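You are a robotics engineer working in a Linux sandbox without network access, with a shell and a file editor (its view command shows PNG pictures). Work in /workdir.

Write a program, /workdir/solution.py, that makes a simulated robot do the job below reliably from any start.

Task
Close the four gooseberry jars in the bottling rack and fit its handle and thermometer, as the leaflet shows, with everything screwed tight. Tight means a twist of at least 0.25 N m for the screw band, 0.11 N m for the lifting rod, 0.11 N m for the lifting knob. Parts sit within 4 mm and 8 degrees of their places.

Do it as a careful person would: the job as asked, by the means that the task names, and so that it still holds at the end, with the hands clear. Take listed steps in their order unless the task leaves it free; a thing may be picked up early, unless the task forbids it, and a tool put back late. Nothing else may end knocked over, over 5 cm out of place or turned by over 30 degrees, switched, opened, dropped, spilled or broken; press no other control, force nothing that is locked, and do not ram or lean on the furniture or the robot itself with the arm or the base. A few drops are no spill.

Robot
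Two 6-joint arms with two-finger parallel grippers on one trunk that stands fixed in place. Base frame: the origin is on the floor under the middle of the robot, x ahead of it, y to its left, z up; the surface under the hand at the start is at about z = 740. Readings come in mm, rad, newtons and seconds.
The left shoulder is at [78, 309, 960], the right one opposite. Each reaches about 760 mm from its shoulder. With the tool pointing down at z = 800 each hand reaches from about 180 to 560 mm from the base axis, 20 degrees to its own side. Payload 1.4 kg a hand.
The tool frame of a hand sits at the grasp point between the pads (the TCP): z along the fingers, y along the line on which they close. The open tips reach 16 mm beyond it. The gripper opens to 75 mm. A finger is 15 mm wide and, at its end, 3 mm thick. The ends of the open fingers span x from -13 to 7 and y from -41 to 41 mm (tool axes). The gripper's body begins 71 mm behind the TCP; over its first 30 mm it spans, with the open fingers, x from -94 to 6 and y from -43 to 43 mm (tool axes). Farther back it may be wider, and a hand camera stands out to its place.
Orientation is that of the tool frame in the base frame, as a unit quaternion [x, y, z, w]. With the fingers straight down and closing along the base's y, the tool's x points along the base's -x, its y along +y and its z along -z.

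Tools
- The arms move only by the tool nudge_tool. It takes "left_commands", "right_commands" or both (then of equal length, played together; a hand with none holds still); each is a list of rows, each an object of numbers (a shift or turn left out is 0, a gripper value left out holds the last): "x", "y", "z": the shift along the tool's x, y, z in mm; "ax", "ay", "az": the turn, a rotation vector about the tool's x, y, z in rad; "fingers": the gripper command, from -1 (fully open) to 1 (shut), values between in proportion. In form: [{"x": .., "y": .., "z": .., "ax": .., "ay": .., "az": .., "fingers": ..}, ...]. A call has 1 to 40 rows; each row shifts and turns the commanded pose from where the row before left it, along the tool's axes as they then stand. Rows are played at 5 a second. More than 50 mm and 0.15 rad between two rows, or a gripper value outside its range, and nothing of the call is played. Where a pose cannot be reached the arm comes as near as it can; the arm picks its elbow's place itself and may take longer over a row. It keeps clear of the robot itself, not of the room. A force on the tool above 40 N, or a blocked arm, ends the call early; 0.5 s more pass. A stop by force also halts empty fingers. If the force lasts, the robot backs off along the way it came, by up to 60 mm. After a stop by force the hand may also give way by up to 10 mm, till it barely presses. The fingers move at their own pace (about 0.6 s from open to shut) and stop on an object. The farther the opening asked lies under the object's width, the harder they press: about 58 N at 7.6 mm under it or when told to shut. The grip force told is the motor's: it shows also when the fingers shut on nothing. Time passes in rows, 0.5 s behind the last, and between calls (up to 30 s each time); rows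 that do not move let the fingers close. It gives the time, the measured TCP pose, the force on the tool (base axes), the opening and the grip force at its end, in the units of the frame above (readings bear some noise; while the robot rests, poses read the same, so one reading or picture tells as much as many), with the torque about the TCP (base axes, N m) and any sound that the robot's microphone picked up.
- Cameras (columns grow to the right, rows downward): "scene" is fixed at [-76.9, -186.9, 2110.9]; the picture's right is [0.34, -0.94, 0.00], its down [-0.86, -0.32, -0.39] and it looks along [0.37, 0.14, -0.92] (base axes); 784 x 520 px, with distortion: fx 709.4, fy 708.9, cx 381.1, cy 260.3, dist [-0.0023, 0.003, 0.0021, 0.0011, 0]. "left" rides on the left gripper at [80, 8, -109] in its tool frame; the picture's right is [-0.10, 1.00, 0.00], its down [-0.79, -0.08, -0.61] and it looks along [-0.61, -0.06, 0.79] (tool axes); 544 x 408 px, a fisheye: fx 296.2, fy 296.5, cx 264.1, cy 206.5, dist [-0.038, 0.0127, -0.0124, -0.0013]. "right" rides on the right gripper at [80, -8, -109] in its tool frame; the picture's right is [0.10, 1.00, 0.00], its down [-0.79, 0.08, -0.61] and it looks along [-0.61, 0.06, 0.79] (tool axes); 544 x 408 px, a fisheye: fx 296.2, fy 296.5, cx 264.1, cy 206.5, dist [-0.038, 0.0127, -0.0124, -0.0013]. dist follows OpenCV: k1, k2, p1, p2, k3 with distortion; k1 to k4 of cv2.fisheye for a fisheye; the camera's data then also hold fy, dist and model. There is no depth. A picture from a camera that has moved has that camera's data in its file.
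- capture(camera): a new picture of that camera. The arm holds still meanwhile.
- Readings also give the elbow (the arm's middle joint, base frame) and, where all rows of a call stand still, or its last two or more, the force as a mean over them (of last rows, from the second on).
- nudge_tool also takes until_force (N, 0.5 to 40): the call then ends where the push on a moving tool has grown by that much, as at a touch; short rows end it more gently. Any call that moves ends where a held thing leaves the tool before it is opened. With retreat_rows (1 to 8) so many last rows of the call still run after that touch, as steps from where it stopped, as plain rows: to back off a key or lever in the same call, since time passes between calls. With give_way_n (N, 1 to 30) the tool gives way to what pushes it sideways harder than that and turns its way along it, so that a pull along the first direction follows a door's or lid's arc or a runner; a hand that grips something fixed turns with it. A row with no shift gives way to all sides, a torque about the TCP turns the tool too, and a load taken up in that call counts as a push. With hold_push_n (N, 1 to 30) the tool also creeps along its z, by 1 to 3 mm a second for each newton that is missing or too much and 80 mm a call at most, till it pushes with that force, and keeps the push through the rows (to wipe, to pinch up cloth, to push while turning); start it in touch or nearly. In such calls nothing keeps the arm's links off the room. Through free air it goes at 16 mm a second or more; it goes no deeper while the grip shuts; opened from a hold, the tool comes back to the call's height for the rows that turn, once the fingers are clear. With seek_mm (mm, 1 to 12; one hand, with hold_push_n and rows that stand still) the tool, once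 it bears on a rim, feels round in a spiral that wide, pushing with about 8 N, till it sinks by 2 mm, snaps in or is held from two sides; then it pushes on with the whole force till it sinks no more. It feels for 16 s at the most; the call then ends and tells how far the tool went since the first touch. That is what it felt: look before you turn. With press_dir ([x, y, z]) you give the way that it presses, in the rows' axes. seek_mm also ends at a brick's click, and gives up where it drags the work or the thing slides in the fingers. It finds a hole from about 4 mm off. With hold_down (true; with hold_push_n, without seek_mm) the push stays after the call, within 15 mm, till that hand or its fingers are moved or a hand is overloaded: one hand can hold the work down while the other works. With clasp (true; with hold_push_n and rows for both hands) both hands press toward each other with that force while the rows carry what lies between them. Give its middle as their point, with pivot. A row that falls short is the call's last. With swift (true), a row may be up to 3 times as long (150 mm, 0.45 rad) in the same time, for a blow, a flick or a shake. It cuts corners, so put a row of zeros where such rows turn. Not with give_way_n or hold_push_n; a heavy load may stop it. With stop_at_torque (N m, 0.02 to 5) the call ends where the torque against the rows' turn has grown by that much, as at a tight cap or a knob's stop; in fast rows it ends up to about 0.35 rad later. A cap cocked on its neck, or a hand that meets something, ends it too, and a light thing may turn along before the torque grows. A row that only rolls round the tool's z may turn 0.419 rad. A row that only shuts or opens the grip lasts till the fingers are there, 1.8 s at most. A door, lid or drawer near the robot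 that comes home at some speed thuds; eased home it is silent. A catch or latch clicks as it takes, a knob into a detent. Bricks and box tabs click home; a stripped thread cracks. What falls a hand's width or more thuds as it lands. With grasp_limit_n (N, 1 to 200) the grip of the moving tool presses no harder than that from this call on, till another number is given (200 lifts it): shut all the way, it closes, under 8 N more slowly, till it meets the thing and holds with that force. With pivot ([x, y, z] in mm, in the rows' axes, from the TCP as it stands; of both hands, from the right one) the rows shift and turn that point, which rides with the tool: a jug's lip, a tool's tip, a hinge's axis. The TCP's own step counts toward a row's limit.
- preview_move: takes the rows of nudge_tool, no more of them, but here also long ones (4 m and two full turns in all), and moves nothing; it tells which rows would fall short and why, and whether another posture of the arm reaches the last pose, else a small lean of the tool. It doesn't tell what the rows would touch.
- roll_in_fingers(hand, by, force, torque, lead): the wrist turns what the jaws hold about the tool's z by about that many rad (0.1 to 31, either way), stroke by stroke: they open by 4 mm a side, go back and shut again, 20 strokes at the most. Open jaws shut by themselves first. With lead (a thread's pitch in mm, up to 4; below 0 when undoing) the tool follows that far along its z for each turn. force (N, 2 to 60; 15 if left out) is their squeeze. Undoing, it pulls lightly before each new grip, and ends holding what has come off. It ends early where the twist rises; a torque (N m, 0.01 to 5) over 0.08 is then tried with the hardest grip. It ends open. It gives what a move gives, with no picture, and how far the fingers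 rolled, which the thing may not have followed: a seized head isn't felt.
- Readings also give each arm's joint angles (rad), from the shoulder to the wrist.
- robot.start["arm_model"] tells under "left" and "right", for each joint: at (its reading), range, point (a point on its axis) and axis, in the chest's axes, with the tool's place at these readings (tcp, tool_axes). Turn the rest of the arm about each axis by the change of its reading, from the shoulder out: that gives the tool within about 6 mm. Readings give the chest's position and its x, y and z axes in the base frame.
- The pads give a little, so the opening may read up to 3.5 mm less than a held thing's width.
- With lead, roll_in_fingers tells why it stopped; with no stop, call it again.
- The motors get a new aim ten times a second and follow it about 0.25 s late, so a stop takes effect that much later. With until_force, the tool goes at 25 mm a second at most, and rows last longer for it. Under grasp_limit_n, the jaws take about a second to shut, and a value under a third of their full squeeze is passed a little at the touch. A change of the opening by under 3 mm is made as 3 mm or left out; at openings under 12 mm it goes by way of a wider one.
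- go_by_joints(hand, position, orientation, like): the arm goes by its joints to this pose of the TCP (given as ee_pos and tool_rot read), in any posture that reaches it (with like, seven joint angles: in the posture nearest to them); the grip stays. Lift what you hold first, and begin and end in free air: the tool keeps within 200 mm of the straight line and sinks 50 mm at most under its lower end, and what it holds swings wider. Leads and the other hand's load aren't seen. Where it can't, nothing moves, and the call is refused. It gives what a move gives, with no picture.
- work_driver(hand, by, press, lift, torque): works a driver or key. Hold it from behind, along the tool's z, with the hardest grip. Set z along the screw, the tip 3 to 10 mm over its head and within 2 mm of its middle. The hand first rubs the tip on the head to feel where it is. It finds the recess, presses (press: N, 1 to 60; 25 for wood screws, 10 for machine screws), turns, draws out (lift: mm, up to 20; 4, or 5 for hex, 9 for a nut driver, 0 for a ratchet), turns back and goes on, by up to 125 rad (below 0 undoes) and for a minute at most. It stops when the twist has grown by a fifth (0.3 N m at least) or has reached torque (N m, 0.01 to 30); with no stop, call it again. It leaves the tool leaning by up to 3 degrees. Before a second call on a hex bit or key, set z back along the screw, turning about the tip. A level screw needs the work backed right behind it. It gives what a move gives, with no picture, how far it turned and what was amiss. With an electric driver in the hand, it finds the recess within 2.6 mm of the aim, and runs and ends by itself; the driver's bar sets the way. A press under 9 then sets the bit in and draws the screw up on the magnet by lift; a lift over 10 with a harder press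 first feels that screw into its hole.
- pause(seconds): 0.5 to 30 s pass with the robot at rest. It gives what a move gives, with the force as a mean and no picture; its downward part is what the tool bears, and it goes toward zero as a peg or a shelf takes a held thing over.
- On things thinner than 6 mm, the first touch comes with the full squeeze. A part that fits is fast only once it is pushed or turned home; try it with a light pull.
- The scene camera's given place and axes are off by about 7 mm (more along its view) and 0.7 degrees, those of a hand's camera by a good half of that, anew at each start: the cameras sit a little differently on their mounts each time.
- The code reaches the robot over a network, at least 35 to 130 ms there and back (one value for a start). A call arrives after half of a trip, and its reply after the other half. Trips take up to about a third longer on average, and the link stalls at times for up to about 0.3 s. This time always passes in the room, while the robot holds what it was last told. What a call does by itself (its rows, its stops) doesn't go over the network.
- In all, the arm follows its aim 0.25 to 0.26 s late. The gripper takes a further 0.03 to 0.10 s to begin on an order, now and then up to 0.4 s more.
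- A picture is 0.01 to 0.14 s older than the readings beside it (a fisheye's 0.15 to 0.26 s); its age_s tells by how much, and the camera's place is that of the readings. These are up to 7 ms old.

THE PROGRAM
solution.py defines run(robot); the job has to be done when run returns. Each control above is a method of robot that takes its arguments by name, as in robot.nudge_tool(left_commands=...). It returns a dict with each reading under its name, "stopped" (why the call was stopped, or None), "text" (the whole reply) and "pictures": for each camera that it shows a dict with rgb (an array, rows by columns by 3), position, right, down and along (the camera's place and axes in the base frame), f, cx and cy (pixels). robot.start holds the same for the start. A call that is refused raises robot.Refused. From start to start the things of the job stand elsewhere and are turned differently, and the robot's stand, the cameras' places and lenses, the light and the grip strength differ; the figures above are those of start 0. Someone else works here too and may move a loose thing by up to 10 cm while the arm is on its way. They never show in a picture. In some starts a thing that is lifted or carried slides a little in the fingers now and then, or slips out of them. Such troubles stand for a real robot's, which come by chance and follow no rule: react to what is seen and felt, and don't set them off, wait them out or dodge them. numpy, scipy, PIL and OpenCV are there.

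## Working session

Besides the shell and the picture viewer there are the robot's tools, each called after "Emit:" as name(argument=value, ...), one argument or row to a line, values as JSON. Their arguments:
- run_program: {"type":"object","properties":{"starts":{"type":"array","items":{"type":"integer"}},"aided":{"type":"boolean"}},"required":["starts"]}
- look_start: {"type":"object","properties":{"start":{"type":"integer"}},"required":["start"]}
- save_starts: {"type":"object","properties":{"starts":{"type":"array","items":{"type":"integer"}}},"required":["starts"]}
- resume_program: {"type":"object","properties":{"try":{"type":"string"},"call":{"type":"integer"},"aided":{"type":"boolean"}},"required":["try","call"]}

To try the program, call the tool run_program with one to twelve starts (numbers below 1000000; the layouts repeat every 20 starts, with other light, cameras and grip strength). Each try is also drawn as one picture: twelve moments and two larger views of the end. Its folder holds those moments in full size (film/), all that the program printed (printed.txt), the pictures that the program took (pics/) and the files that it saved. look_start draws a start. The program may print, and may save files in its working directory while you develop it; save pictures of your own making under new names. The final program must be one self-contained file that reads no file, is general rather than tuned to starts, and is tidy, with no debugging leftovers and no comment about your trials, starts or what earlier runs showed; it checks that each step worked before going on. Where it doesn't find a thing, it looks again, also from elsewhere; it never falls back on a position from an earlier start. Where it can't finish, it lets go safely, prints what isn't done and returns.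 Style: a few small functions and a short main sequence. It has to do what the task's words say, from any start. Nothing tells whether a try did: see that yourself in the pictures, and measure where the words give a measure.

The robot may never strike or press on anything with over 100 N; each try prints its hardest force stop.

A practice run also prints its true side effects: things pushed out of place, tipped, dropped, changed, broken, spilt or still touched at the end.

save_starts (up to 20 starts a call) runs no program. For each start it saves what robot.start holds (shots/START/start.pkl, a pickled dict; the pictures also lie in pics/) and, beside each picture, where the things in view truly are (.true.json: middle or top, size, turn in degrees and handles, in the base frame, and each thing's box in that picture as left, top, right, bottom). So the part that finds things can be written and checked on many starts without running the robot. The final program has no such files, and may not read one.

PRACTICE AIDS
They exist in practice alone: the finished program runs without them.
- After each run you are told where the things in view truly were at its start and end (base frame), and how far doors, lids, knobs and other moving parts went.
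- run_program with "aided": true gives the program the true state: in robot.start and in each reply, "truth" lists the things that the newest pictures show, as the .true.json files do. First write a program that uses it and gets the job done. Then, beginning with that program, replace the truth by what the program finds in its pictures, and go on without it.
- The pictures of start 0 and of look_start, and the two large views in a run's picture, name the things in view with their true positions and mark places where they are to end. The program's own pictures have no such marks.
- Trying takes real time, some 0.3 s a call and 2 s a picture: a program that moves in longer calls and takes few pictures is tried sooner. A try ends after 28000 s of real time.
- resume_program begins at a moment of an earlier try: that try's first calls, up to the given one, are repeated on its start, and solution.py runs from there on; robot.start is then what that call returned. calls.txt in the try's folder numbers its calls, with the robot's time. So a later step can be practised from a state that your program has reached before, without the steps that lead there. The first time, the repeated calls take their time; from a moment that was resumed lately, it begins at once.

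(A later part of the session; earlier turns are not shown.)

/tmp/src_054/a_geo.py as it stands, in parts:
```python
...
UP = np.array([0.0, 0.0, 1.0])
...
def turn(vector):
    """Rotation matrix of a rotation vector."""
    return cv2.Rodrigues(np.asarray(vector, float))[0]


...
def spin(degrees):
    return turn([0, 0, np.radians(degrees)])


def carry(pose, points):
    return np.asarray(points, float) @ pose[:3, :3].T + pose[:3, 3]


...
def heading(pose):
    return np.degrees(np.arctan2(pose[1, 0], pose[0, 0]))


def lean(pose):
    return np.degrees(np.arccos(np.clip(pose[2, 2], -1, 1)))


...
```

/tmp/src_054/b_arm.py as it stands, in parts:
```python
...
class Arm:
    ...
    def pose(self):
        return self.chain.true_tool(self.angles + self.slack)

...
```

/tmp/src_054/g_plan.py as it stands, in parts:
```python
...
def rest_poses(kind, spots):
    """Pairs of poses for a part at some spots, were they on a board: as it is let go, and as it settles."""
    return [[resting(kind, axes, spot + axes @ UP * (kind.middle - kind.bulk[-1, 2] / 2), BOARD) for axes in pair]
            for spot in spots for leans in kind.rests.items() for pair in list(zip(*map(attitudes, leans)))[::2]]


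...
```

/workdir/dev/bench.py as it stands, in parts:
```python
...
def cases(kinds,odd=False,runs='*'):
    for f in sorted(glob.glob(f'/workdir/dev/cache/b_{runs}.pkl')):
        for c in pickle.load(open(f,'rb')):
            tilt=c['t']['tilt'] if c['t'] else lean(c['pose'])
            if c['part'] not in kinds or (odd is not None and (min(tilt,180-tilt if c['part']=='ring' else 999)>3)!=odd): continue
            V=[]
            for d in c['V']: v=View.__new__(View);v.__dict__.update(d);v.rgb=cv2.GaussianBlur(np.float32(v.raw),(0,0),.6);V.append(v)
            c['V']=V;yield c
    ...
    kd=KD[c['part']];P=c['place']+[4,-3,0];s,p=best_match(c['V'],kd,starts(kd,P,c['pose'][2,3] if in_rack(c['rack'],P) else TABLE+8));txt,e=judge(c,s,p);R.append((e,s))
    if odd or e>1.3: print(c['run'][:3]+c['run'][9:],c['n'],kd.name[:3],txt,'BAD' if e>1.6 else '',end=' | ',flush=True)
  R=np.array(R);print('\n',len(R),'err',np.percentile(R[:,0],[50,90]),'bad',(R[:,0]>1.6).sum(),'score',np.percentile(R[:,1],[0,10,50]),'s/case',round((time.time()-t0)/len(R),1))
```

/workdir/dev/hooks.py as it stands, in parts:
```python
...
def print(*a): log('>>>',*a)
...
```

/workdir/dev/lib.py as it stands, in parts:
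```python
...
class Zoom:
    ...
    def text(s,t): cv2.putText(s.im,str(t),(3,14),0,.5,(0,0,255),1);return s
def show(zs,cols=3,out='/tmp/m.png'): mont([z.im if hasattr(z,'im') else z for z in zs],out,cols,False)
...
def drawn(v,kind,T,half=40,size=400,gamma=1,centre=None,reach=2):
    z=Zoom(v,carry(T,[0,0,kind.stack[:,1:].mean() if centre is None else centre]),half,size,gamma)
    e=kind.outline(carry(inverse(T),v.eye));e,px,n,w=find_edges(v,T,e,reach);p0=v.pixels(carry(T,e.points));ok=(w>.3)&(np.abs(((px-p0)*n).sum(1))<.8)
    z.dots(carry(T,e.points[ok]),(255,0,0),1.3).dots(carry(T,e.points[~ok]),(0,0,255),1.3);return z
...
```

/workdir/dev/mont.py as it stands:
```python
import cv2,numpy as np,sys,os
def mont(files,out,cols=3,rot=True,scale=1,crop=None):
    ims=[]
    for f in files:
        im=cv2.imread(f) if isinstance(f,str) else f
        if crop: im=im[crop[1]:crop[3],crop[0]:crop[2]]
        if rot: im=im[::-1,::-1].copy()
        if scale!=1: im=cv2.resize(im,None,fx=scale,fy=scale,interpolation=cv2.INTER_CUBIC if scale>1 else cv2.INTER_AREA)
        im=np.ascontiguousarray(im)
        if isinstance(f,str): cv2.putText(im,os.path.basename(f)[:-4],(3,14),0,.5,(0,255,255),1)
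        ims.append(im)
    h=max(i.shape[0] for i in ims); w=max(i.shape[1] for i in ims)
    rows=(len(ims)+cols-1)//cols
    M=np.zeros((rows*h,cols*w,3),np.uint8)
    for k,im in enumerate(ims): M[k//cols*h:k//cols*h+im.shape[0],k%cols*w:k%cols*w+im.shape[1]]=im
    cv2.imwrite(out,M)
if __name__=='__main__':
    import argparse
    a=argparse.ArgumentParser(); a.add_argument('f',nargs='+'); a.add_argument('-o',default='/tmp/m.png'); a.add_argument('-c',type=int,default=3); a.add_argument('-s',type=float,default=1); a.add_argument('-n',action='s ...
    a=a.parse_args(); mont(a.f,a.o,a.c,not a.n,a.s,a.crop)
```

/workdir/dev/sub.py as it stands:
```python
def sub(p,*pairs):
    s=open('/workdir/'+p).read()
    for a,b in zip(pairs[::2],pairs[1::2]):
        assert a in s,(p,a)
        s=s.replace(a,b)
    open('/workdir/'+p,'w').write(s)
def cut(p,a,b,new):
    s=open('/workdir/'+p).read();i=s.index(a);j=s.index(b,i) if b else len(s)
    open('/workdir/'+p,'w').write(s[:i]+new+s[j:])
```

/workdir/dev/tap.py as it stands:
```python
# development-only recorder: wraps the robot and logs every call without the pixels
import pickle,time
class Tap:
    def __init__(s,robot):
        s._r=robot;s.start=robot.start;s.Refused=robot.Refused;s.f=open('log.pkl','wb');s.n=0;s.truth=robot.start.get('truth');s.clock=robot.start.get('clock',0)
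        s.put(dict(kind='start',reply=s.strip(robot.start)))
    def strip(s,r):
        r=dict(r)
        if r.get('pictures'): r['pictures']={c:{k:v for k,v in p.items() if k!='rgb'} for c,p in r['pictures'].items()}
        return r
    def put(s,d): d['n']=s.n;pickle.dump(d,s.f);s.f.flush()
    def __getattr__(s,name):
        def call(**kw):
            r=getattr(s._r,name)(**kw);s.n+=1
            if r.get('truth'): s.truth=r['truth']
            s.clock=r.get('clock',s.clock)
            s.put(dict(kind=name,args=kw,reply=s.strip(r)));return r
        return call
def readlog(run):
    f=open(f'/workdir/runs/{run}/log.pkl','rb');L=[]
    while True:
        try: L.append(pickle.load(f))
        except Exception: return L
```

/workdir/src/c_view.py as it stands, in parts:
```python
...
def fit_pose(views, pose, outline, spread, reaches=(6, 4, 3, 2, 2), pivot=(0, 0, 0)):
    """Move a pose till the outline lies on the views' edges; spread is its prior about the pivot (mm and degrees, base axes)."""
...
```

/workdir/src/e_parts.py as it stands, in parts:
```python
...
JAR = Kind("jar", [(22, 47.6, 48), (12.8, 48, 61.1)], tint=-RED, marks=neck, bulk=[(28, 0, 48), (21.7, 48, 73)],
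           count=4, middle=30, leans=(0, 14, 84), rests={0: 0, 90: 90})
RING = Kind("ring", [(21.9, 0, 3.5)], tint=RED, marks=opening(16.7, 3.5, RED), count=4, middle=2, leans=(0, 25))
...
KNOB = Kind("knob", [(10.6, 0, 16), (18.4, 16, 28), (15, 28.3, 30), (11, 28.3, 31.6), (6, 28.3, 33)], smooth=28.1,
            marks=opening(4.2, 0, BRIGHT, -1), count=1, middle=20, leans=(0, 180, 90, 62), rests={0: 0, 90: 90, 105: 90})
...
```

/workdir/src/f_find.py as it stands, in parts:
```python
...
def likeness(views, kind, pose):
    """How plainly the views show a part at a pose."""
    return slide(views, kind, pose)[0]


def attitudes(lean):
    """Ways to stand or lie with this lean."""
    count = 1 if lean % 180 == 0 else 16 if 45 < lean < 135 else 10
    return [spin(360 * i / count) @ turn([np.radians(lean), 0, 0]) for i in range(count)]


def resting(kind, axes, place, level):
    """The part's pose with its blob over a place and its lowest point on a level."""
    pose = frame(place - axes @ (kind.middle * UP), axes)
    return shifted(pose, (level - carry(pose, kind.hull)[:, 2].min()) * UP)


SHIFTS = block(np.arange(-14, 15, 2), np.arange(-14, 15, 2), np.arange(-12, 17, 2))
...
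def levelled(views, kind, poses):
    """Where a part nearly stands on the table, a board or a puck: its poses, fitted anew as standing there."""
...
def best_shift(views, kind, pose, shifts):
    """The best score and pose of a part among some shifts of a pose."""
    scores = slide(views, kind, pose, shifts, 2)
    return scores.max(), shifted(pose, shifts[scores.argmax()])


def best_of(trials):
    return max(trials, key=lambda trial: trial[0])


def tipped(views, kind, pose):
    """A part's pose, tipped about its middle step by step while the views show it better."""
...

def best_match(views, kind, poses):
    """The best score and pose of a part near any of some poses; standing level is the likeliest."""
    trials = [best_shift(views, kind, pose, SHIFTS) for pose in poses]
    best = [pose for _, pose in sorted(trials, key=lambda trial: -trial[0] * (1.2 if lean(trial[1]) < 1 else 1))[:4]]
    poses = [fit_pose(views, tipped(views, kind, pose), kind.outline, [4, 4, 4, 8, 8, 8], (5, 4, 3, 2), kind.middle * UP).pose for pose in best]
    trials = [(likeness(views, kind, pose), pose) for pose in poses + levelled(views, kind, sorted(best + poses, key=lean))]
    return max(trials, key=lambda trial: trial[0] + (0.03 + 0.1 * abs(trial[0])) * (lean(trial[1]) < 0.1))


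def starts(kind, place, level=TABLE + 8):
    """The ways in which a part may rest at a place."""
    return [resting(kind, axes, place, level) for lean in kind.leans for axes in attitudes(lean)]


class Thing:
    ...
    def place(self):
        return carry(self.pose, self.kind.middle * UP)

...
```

View /tmp/m.png

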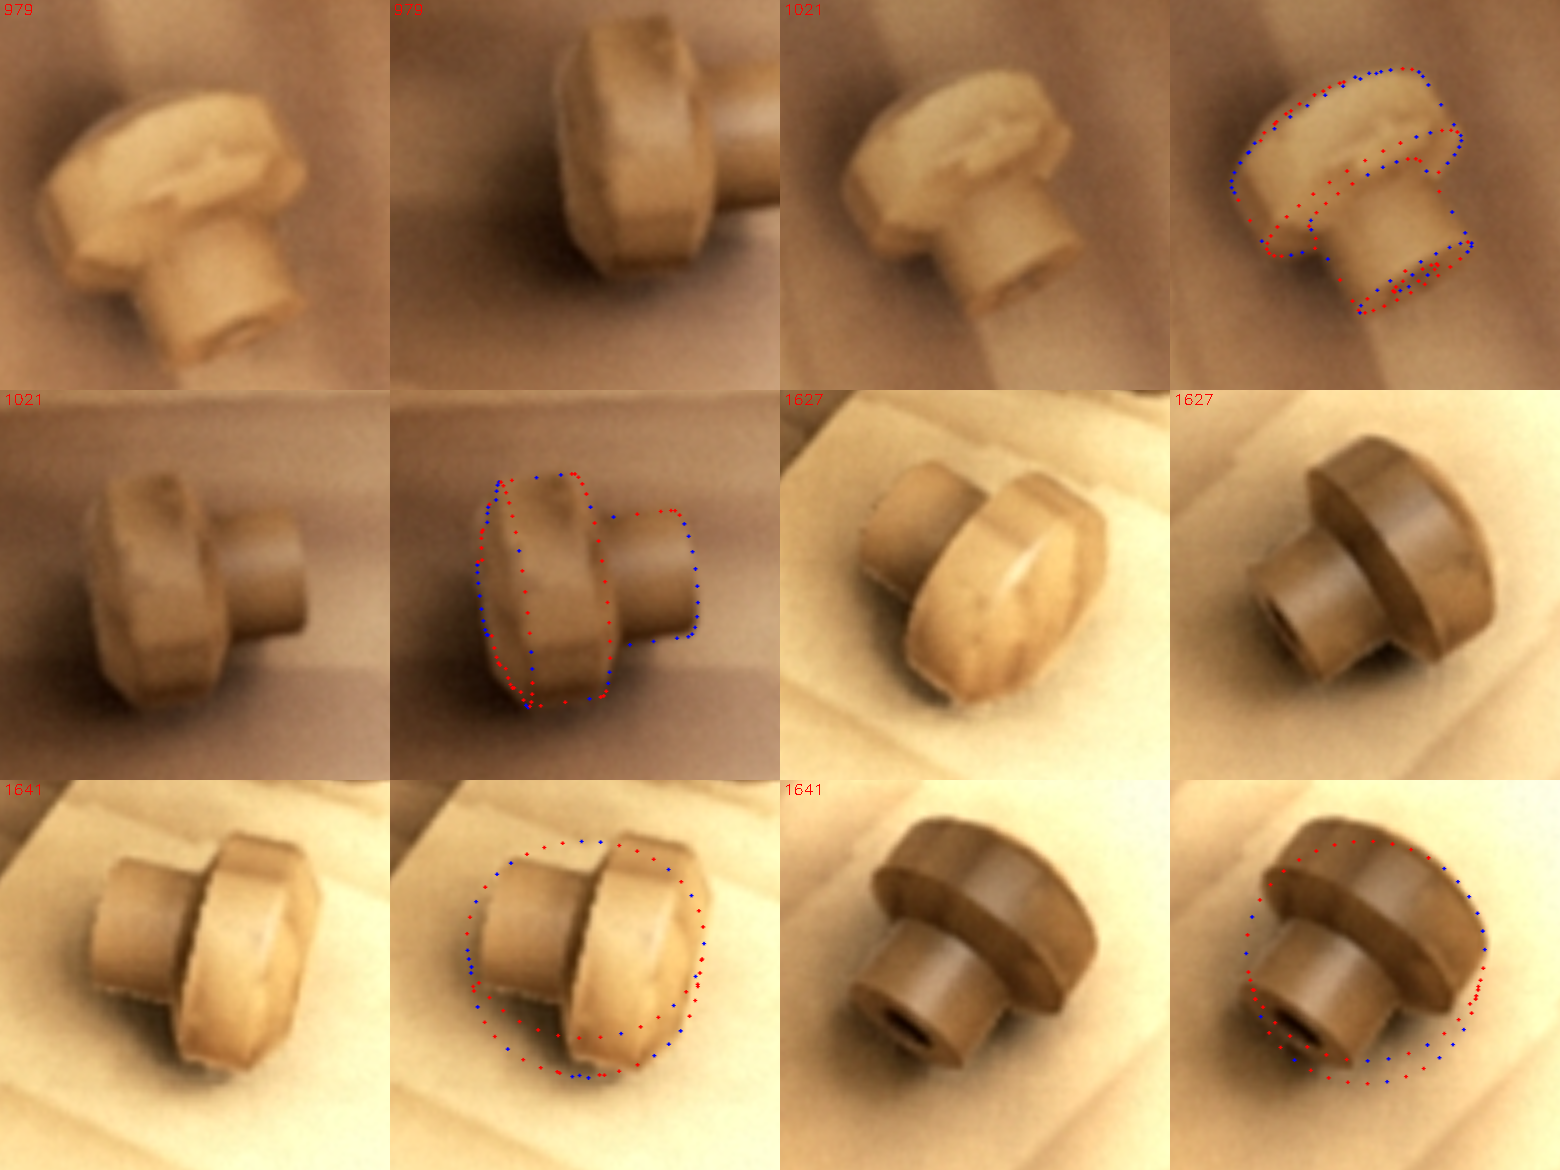

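```bash
cd /workdir; cat > /tmp/a.py <<'E'
from lib import *
from bench import *
zs=[]
for c in cases(['knob'],None):
    if (c['run'][9:],c['n']) in(('15',1641),('15',1627)):
        V=c['V'];T=sorted([best_shift(V,KNOB,p,SHIFTS) for p in starts(KNOB,c['place'])],key=lambda t:-t[0])
        print(c['n'],[(round(float(s),2),round(lean(p)),round(heading(p)),np.round(p[:3,3])) for s,p in T[:6]],V[0].angles[2],V[1].angles[2])
        for v in V:
            T=sorted([best_shift([v],KNOB,p,SHIFTS) for p in starts(KNOB,c['place'])],key=lambda t:-t[0])
            f=fit_pose([v],tipped([v],KNOB,T[0][1]),KNOB.outline,[4,4,4,8,8,8],(5,4,3,2),20*UP);p=f.pose
            print('   ',likeness([v],KNOB,p),f.share,lean(p),heading(p),carry(p,20*UP));zs.append(drawn(v,KNOB,p,32,390,centre=16))
show(zs,4)
E
dev/py /tmp/a.py
```

```text
1627 [(0.16, 0, 0, array([501., 426., 750.])), (0.15, 62, -112, array([516., 417., 763.])), (0.13, 180, 0, array([503., 436., 773.])), (0.12, 62, -22, array([510., 448., 747.])), (0.11, 62, -90, array([515., 426., 763.])), (0.1, 62, -45, array([524., 444., 745.]))] 1.2275009648995931 1.0506690195389639
    0.16076619923114777 0.3675786977012952 0.994823176758575 0.07088379957007777 [484.09 417.06 795.05]
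    0.19723600149154663 0.29663157083771446 173.27106433610507 0.36151558472011147 [503.72 434.37 751.81]
1641 [(0.17, 0, 0, array([502., 427., 750.])), (0.16, 62, 0, array([506., 447., 749.])), (0.15, 62, -112, array([526., 425., 745.])), (0.14, 180, 0, array([502., 433., 777.])), (0.12, 62, -90, array([531., 433., 745.])), (0.11, 62, -135, array([516., 421., 747.]))] 1.2428778509638496 1.0762883736809825
    0.15807519853115082 0.4475930094718933 12.862951940673184 -0.4601919544119748 [498.04 425.89 774.59]
    0.1768832504749298 0.38292469424113895 152.82849535278504 -0.02311467339559164 [503.47 443.7  782.97]
```

View /tmp/m.png

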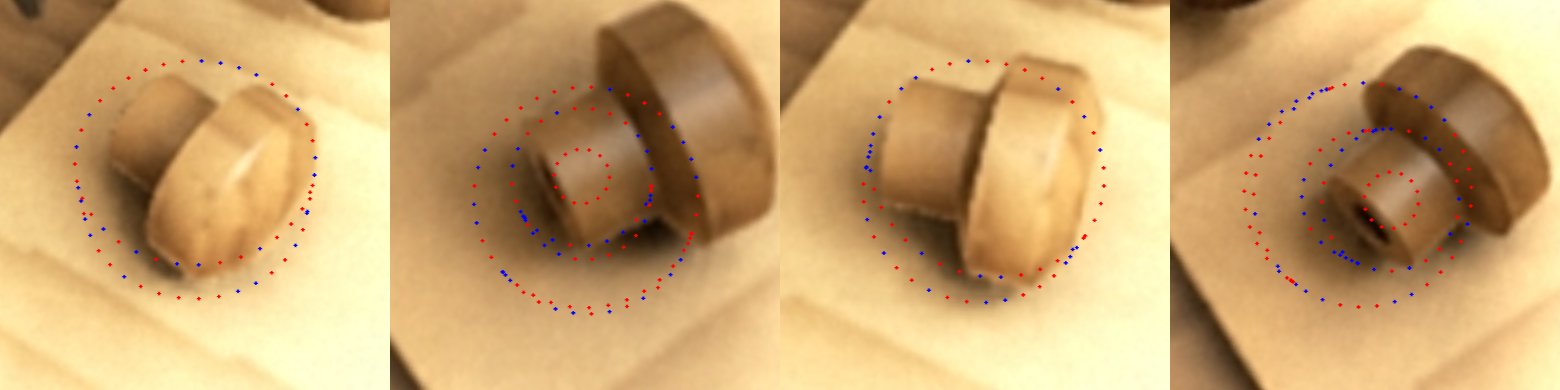

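```bash
cd /workdir; cat > /tmp/a.py <<'E'
from lib import *
from bench import *
zs=[]
for c in cases(['knob'],None):
    if (c['run'][9:],c['n']) in(('15',1641),('15',1627)):
        V=c['V'];T=[best_shift(V,KNOB,resting(KNOB,spin(h)@turn([np.pi/2,0,0]),c['place'],748),SHIFTS) for h in range(0,360,6)]
        print(c['n'],' '.join(f'{100*s:.0f}' for s,p in T));s,p=best_of(T)
        f=fit_pose(V,p,KNOB.outline,[4,4,4,8,8,8],(5,4,3,2),20*UP);p=f.pose
        print('   ',likeness(V,KNOB,p),f.share,lean(p),heading(p),carry(p,20*UP),KNOB.size)
        for v in V: zs.append(drawn(v,KNOB,p,32,390,centre=16))
show(zs,4)
E
dev/py /tmp/a.py
```

```text
1627 10 7 5 5 4 2 4 3 5 5 5 6 4 3 6 3 5 3 6 5 5 3 2 2 4 6 3 4 7 9 3 3 3 3 6 5 2 3 5 10 8 8 8 9 8 8 7 4 4 3 1 5 2 3 4 8 11 10 14 21
    0.28579454123973846 0.5887423311219072 92.19240668227343 -7.718483197410452 [500.54 420.75 771.37] 60
1641 9 14 22 14 8 3 5 4 5 4 5 7 9 6 6 6 6 4 6 6 6 5 2 2 2 1 2 4 6 6 5 9 12 7 4 3 3 7 4 6 6 7 8 8 9 9 6 7 6 4 4 4 4 2 2 3 3 2 5 6
    0.30782318115234375 0.6171518331998355 92.56029299382503 12.789898701712007 [505.73 423.36 771.43] 60
```

View /tmp/m.png

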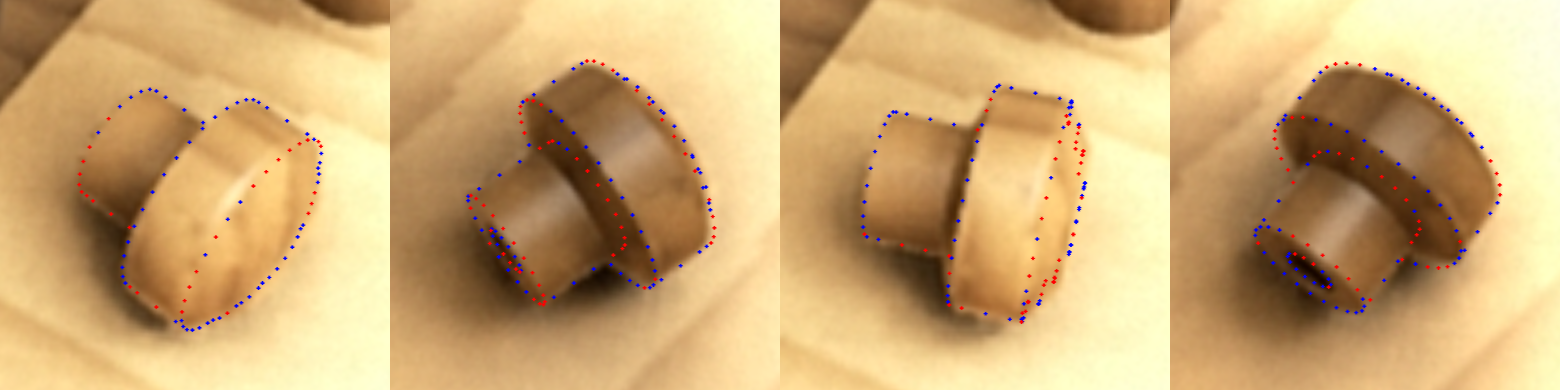

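```bash
cd /workdir; cp -r src /tmp/src_058; cat > /tmp/e.py <<'E'
from sub import *
F='/workdir/src/f_find.py'
sub(F,'''def attitudes(lean):
    """Ways to stand or lie with this lean."""
    count = 1 if lean % 180 == 0 else 16 if 45 < lean < 135 else 10
''','''def plainness(views, kind, pose):
    """How sure it is that the views show a part at a pose: its edges run the right way and lie in the right place."""
    share = fit_pose(views, pose, kind.outline, [0.3] * 6, (2,), kind.middle * UP).share
    return np.sqrt(max(likeness(views, kind, pose), 0) * share)


def attitudes(lean, lying=40):
    """Ways to stand or lie with this lean."""
    count = 1 if lean % 180 == 0 else lying if 45 < lean < 135 else 10
''','''    """How plainly the views show a part at a pose."""
''','')
cut(F,'def best_match','def starts','''def best_match(views, kind, poses):
    """The best score and pose of a part near any of some poses; standing level is the likeliest."""
    ranked = [pose for _, pose in sorted((best_shift(views, kind, pose, SHIFTS) for pose in poses), key=lambda trial: -trial[0])]
    leans = [round(lean(pose)) for pose in ranked]
    best = [pose for index, pose in enumerate(ranked) if index < 3 or leans[index] not in leans[:index]]
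    poses = [fit_pose(views, tipped(views, kind, pose), kind.outline, [4, 4, 4, 8, 8, 8], (5, 4, 3, 2), kind.middle * UP).pose for pose in best]
    trials = [(plainness(views, kind, pose), pose) for pose in poses + levelled(views, kind, sorted(best + poses, key=lean))]
    return max(trials, key=lambda trial: trial[0] * (1.15 if lean(trial[1]) < 0.1 else 1))


''')
sub('/workdir/src/e_parts.py','leans=(0, 14, 84)','leans=(0, 14, 90, 110)')
sub('/workdir/src/g_plan.py','list(zip(*map(attitudes, leans)))[::2]','zip(*(attitudes(lean, 8) for lean in leans))')
E
dev/py /tmp/e.py; cd dev; (timeout 560 ./py bench.py jar,knob odd > /tmp/o1 2>&1 & timeout 560 ./py bench.py ring,lid,band odd > /tmp/o2 2>&1; wait); cat /tmp/o1 /tmp/o2; cat det.py
```

```text
04912 182 jar 36 l18/17 [-1  0  0]  | 04912 955 kno 40 l177 [283. 393. 753.]  | 04912 1021 kno 18 l86 [276. 458. 759.]  | 04915 153 jar 28 l24/25 [-2 -1  0]  | 04915 191 jar 30 l25/25 [ 0 -1 -1]  | 04915 1604 kno 31 l179 [616. 515. 753.]  | 04915 1834 kno 28 l26 [279. 178. 749.]  | 04915 1840 kno 20 l1 [276. 179. 751.]  | 0492 155 jar 23 l90/90 [ 0  5 -7] BAD | 0492 169 jar 23 l94/90 [-1  4 -6] BAD | 0492 186 jar 22 l90/90 [ 1  4 -5] BAD | 0496 997 kno 16 l74 [713.  79. 750.]  | 0496 1003 kno 13 l60 [682. 107. 783.]  | 0496 1009 kno 11 l70 [702. 102. 768.]  | 0497 71 jar 29 l80/79 [-2  3  1]  | 0499 70 jar 34 l9/9 [ 1 -2  0]  | 0499 126 jar 27 l17/16 [-1 -1  0]  | 05441 95 jar 28 l14/14 [-1  2  2]  | 05448 149 jar 34 l13/12 [-1  1 -2]  | 05449 95 jar 30 l16/16 [-1 -1  0]  | 05449 123 jar 30 l10/10 [ 1  0 -1]  | 05453 207 jar 30 l83/82 [-2 -3 -1]  | 05453 286 jar 18 l79/116 [-10 -13   2] BAD | 05453 324 jar 18 l75/116 [-9 -9  5] BAD | 05453 362 jar 18 l73/116 [-11 -11   9] BAD | 05455 226 jar 31 l25/25 [ 0  0 -1]  | 
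 26 err [0.53 5.75] bad 6 score [0.11 0.17 0.28] s/case 1.2
0490 367 rin 22 l0/6 [ 3 -2 -2] BAD | 0490 423 rin 39 l32/32 [-1  0 -1]  | 0490 438 rin 32 l36/37 [ 1 -1 -3]  | 0490 455 rin 39 l31/32 [ 1  0 -2]  | 0490 473 rin 42 l32/32 [ 1  0 -2]  | 04912 270 rin 40 l20/23 [-1 -1  3]  | 04915 392 rin 40 l31/32 [-1  1  1]  | 04915 484 rin 43 l32/32 [ 0 -1  1]  | 04915 501 rin 43 l17/18 [1 1 0]  | 04915 527 rin 45 l33/34 [0 0 0]  | 04915 543 rin 39 l25/25 [1 0 0]  | 04915 569 rin 38 l33/32 [-2  1  1]  | 04915 584 rin 41 l32/33 [0 1 0]  | 04915 602 rin 38 l32/33 [-1  3  1]  | 04915 1054 ban 40 l13/12 [ 0 -2  0]  | 04915 1126 ban 43 l18/18 [-1  1  0]  | 0493 227 rin 36 l16/15 [-3 -1  3]  | 0493 244 rin 37 l14/14 [-2 -1  1]  | 0493 368 rin 23 l28/27 [-4 -3  2] BAD | 0493 522 lid 20 l3/5 [-1 -1 -4]  | 0496 197 rin 43 l23/23 [-1  0  1]  | 0496 790 ban 45 l16 [437. 199. 828.]  | 0497 249 rin 35 l32/29 [ 2 -2 -4] BAD | 0497 255 rin 38 l29/29 [ 1 -1 -4]  | 0497 299 rin 41 l22/23 [ 2 -1 -2]  | 0499 197 rin 43 l28/28 [-1  0 -3]  | 0499 203 rin 42 l27/28 [-1  0 -3]  | 0499 244 rin 3 l25 [511.  46. 787.]  | 0499 499 lid 20 l32/35 [1 1 2]  | 05440 349 rin 34 l20/21 [ 1  1 -3]  | 05441 242 rin 35 l24/24 [ 1  0 -1]  | 05441 317 rin 40 l20/20 [ 1 -1 -1]  | 05443 325 rin 43 l4/5 [0 1 0]  | 05443 333 rin 43 l4/5 [0 1 1]  | 05445 236 rin 46 l4/5 [ 0 -1 -1]  | 05445 244 rin 44 l5/5 [ 1 -1 -2]  | 05445 252 rin 39 l6/5 [ 1 -2 -2]  | 05448 300 rin 46 l30/31 [ 1  0 -2]  | 05448 304 rin 46 l30/31 [ 1  0 -2]  | 05457 242 rin 40 l29/30 [2 0 0]  | 05457 362 rin 41 l32/33 [1 0 0]  | 
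 41 err [0.66 1.36] bad 3 score [0.03 0.23 0.4 ] s/case 0.5
import sys;sys.path.insert(0,'/workdir/dev')
from data import *
for k in map(int,sys.argv[1:]):
    V,rack,T,M,C=dataset(k);t0=time.time()
    th=find_things(V,rack,{kd:kd.count for kd in KINDS},[]);out=[]
    for kd in KINDS:
        l=[t for t in th if t.kind is kd];out.append(f"{kd.name[:3]}{len(l)} {100*min([likeness(nearest_views(V,t.place,6),kd,t.pose) for t in l] or [0]):.0f}")
    miss=[(t['name'],t['centre'],t['tilt']) for t in T[1:] if not any(x.kind.name in t['name'] and np.linalg.norm(carry(x.pose,t['size'][2]/2*UP)-carry(M,t['centre']))<6 for x in th)]
    err=[]
    for t in T[1:]:
        x=min(th,key=lambda x:np.linalg.norm(x.place-carry(M,t['centre'])))
        if abs(lean(x.pose)-t['tilt'])>5.5: err.append(f"{x.kind.name}:{t['tilt']}/{lean(x.pose):.0f}")
    sp=plain_spots(V)
    print(k,' '.join(out),miss,*err,'knob',th[-1].place.round(),round(lean(th[-1].pose)),'rod',th[-2].pose[:3,3].round(),round(time.time()-t0),flush=True)
    pickle.dump(dict(things=[(t.kind.name,t.pose) for t in th],spots=sp,rack=rack),open(f'/workdir/dev/cache/things{k}.pkl','wb'))
    g,sh=mosaic(V,steepness,5);im=cv2.cvtColor(np.uint8(np.clip(sh[...,0]*1000,0,255)),cv2.COLOR_GRAY2BGR)
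    for p in sp: cv2.circle(im,(int((p[1]+680)/2),int((p[0]-200)/2)),2,(0,0,255),-1)
    cv2.imwrite(f'/tmp/sp{k}.png',im[::-1,::-1])Traceback (most recent call last):
  File "/tmp/e.py", line 3, in <module>
    sub(F,'''def attitudes(lean):
    ~~~^^^^^^^^^^^^^^^^^^^^^^^^^^
        """Ways to stand or lie with this lean."""
        ^^^^^^^^^^^^^^^^^^^^^^^^^^^^^^^^^^^^^^^^^^
    ...<10 lines>...
    ''','''    """How plainly the views show a part at a pose."""
    ^^^^^^^^^^^^^^^^^^^^^^^^^^^^^^^^^^^^^^^^^^^^^^^^^^^^^^^^^^^^^
    ''','')
    ^^^^^^^
  File "/workdir/dev/sub.py", line 2, in sub
    s=open('/workdir/'+p).read()
      ~~~~^^^^^^^^^^^^^^^
FileNotFoundError: [Errno 2] No such file or directory: '/workdir//workdir/src/f_find.py'
```

```bash
cd /workdir; sed -i "s#/workdir/src#src#g" /tmp/e.py; cat dev/sub.py; dev/py /tmp/e.py; sed -i 's/if odd or e>1.3: print/if e>1.3 or (odd and not c["t"]): print/' dev/bench.py; cd dev; (timeout 560 ./py bench.py jar,knob odd > /tmp/o1 2>&1 & timeout 560 ./py bench.py ring,lid,band odd > /tmp/o2 2>&1; wait); cat /tmp/o1 /tmp/o2
```

```text
def sub(p,*pairs):
    s=open('/workdir/'+p).read()
    for a,b in zip(pairs[::2],pairs[1::2]):
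        assert a in s,(p,a)
        s=s.replace(a,b)
    open('/workdir/'+p,'w').write(s)
def cut(p,a,b,new):
    s=open('/workdir/'+p).read();i=s.index(a);j=s.index(b,i) if b else len(s)
    open('/workdir/'+p,'w').write(s[:i]+new+s[j:])
04912 955 kno 42 l177 [283. 393. 753.]  | 04912 1021 kno 28 l90 [276. 458. 759.]  | 04915 1604 kno 38 l179 [616. 515. 753.]  | 04915 1834 kno 41 l6 [279. 177. 749.]  | 04915 1840 kno 37 l20 [278. 178. 752.]  | 0492 155 jar 28 l90/90 [ 0  5 -6] BAD | 0492 169 jar 28 l89/90 [ 0  6 -5] BAD | 0496 997 kno 24 l54 [715.  78. 749.]  | 0496 1003 kno 22 l30 [713.  94. 758.]  | 0496 1009 kno 18 l66 [688. 101. 778.]  | 05453 286 jar 27 l120/116 [ 2 -1 -4] BAD | 
 26 err [0.47 1.5 ] bad 3 score [0.18 0.25 0.34] s/case 2.7
0490 367 rin 26 l0/6 [ 3 -2 -2] BAD | 04912 270 rin 51 l20/23 [-1 -1  3]  | 04915 602 rin 50 l28/33 [0 2 2]  | 0493 368 rin 35 l28/27 [-4 -3  2] BAD | 0493 522 lid 35 l3/5 [-1 -1 -4]  | 0496 790 ban 53 l16 [437. 199. 828.]  | 0497 249 rin 50 l31/29 [ 2 -2 -4] BAD | 0499 244 rin 7 l25 [511.  46. 787.]  | 
 41 err [0.65 1.43] bad 3 score [0.07 0.35 0.57] s/case 0.5
```

```bash
cd /workdir; cat > /tmp/a.py <<'E'
from lib import *
from bench import *
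zs=[]
for c in cases(['jar'],True):
    if (c['run'][9:],c['n']) in(('2',155),('53',286),('7',71)):
        s,p=best_match(c['V'],JAR,starts(JAR,c['place']));print(c['n'],s,lean(p),carry(p,36.5*UP),c['t']['centre'],c['t']['foot_top_z'],c['off'],[v.angles[2] for v in c['V']])
        for v in c['V']: zs.append(drawn(v,JAR,p,55,400,centre=36).text(c['n']))
show(zs,3)
E
dev/py /tmp/a.py; cd dev;  (timeout 560 ./py bench.py jar,knob,rod,thermometer even > /tmp/o1 2>&1 & timeout 560 ./py bench.py ring,lid,band even > /tmp/o2 2>&1; wait); cat /tmp/o1 /tmp/o2
```

```text
155 0.2724121146136698 90.72783198917567 [ 592.34 -264.62  764.78] [594.0, -266.0, 766.0] [740.0, 792.0] [-0.7   1.06  0.82] [np.float64(1.0348664916221932), np.float64(0.7625024225682395)]
71 0.33543017243988604 79.06449771533516 [507.09 -35.71 772.98] [510.0, -36.0, 773.0] [727.0, 818.0] [-0.63 -2.53 -0.91] [np.float64(0.7239368433795415), np.float64(0.7951511739738968)]
286 0.30890081077795395 116.77787072916365 [ 491.87 -173.59  773.42] [495.0, -180.0, 774.0] [727.0, 821.0] [-3.2   6.19  0.37] [np.float64(1.4482181405818162), np.float64(1.0538936049183736)]
0490 70 jar 35 l3/0 [ 0 -1  4]  | 0492 1192 the 39 l2/0 [-6  0 -1] BAD | 0493 1007 the 36 l0/0 [-5  1 -1]  | 0497 153 jar 28 l0/0 [-4 -5  0] BAD | 0497 201 jar 32 l1/0 [-4 -4 -5] BAD | 0497 207 jar 20 l0/0 [ 2  0 13] BAD | 05449 151 jar 28 l0/0 [-4 -2  0]  | 05453 123 jar 34 l1/0 [-1 -1  4]  | 05454 120 jar 32 l7/0 [3 2 6] BAD | 05455 96 jar 33 l2/0 [-2  3  2]  | 
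 96 err [0.41 1.32] bad 5 score [0.02 0.27 0.33] s/case 2.4
04915 792 lid 7 l8/0 [ 40 -20  20] BAD | 0492 544 rin 50 l3/0 [-3 -1  3]  | 0492 714 lid 41 l2/0 [ 1  2 -6] BAD | 0493 172 rin 54 l2/0 [-2  0  3]  | 0493 308 rin 52 l3/0 [-2 -1  4]  | 0493 439 lid 38 l2/0 [-4 -1  2]  | 0493 497 lid 30 l0/0 [-2  0 -4]  | 0496 466 lid 34 l1/0 [-2 -1  4]  | 0496 586 ban 65 l1/0 [-1  1  4]  | 0497 461 lid 30 l3/0 [ 0 -2 -3]  | 0497 561 lid 36 l3/0 [ 1 -2 -3]  | 05453 592 rin 39 l2/0 [ 4  0 -4] BAD | 05454 303 rin 16 l9/0 [ 9  4 -9] BAD | 
 203 err [0.39 1.14] bad 4 score [0.   0.36 0.52] s/case 0.5
```

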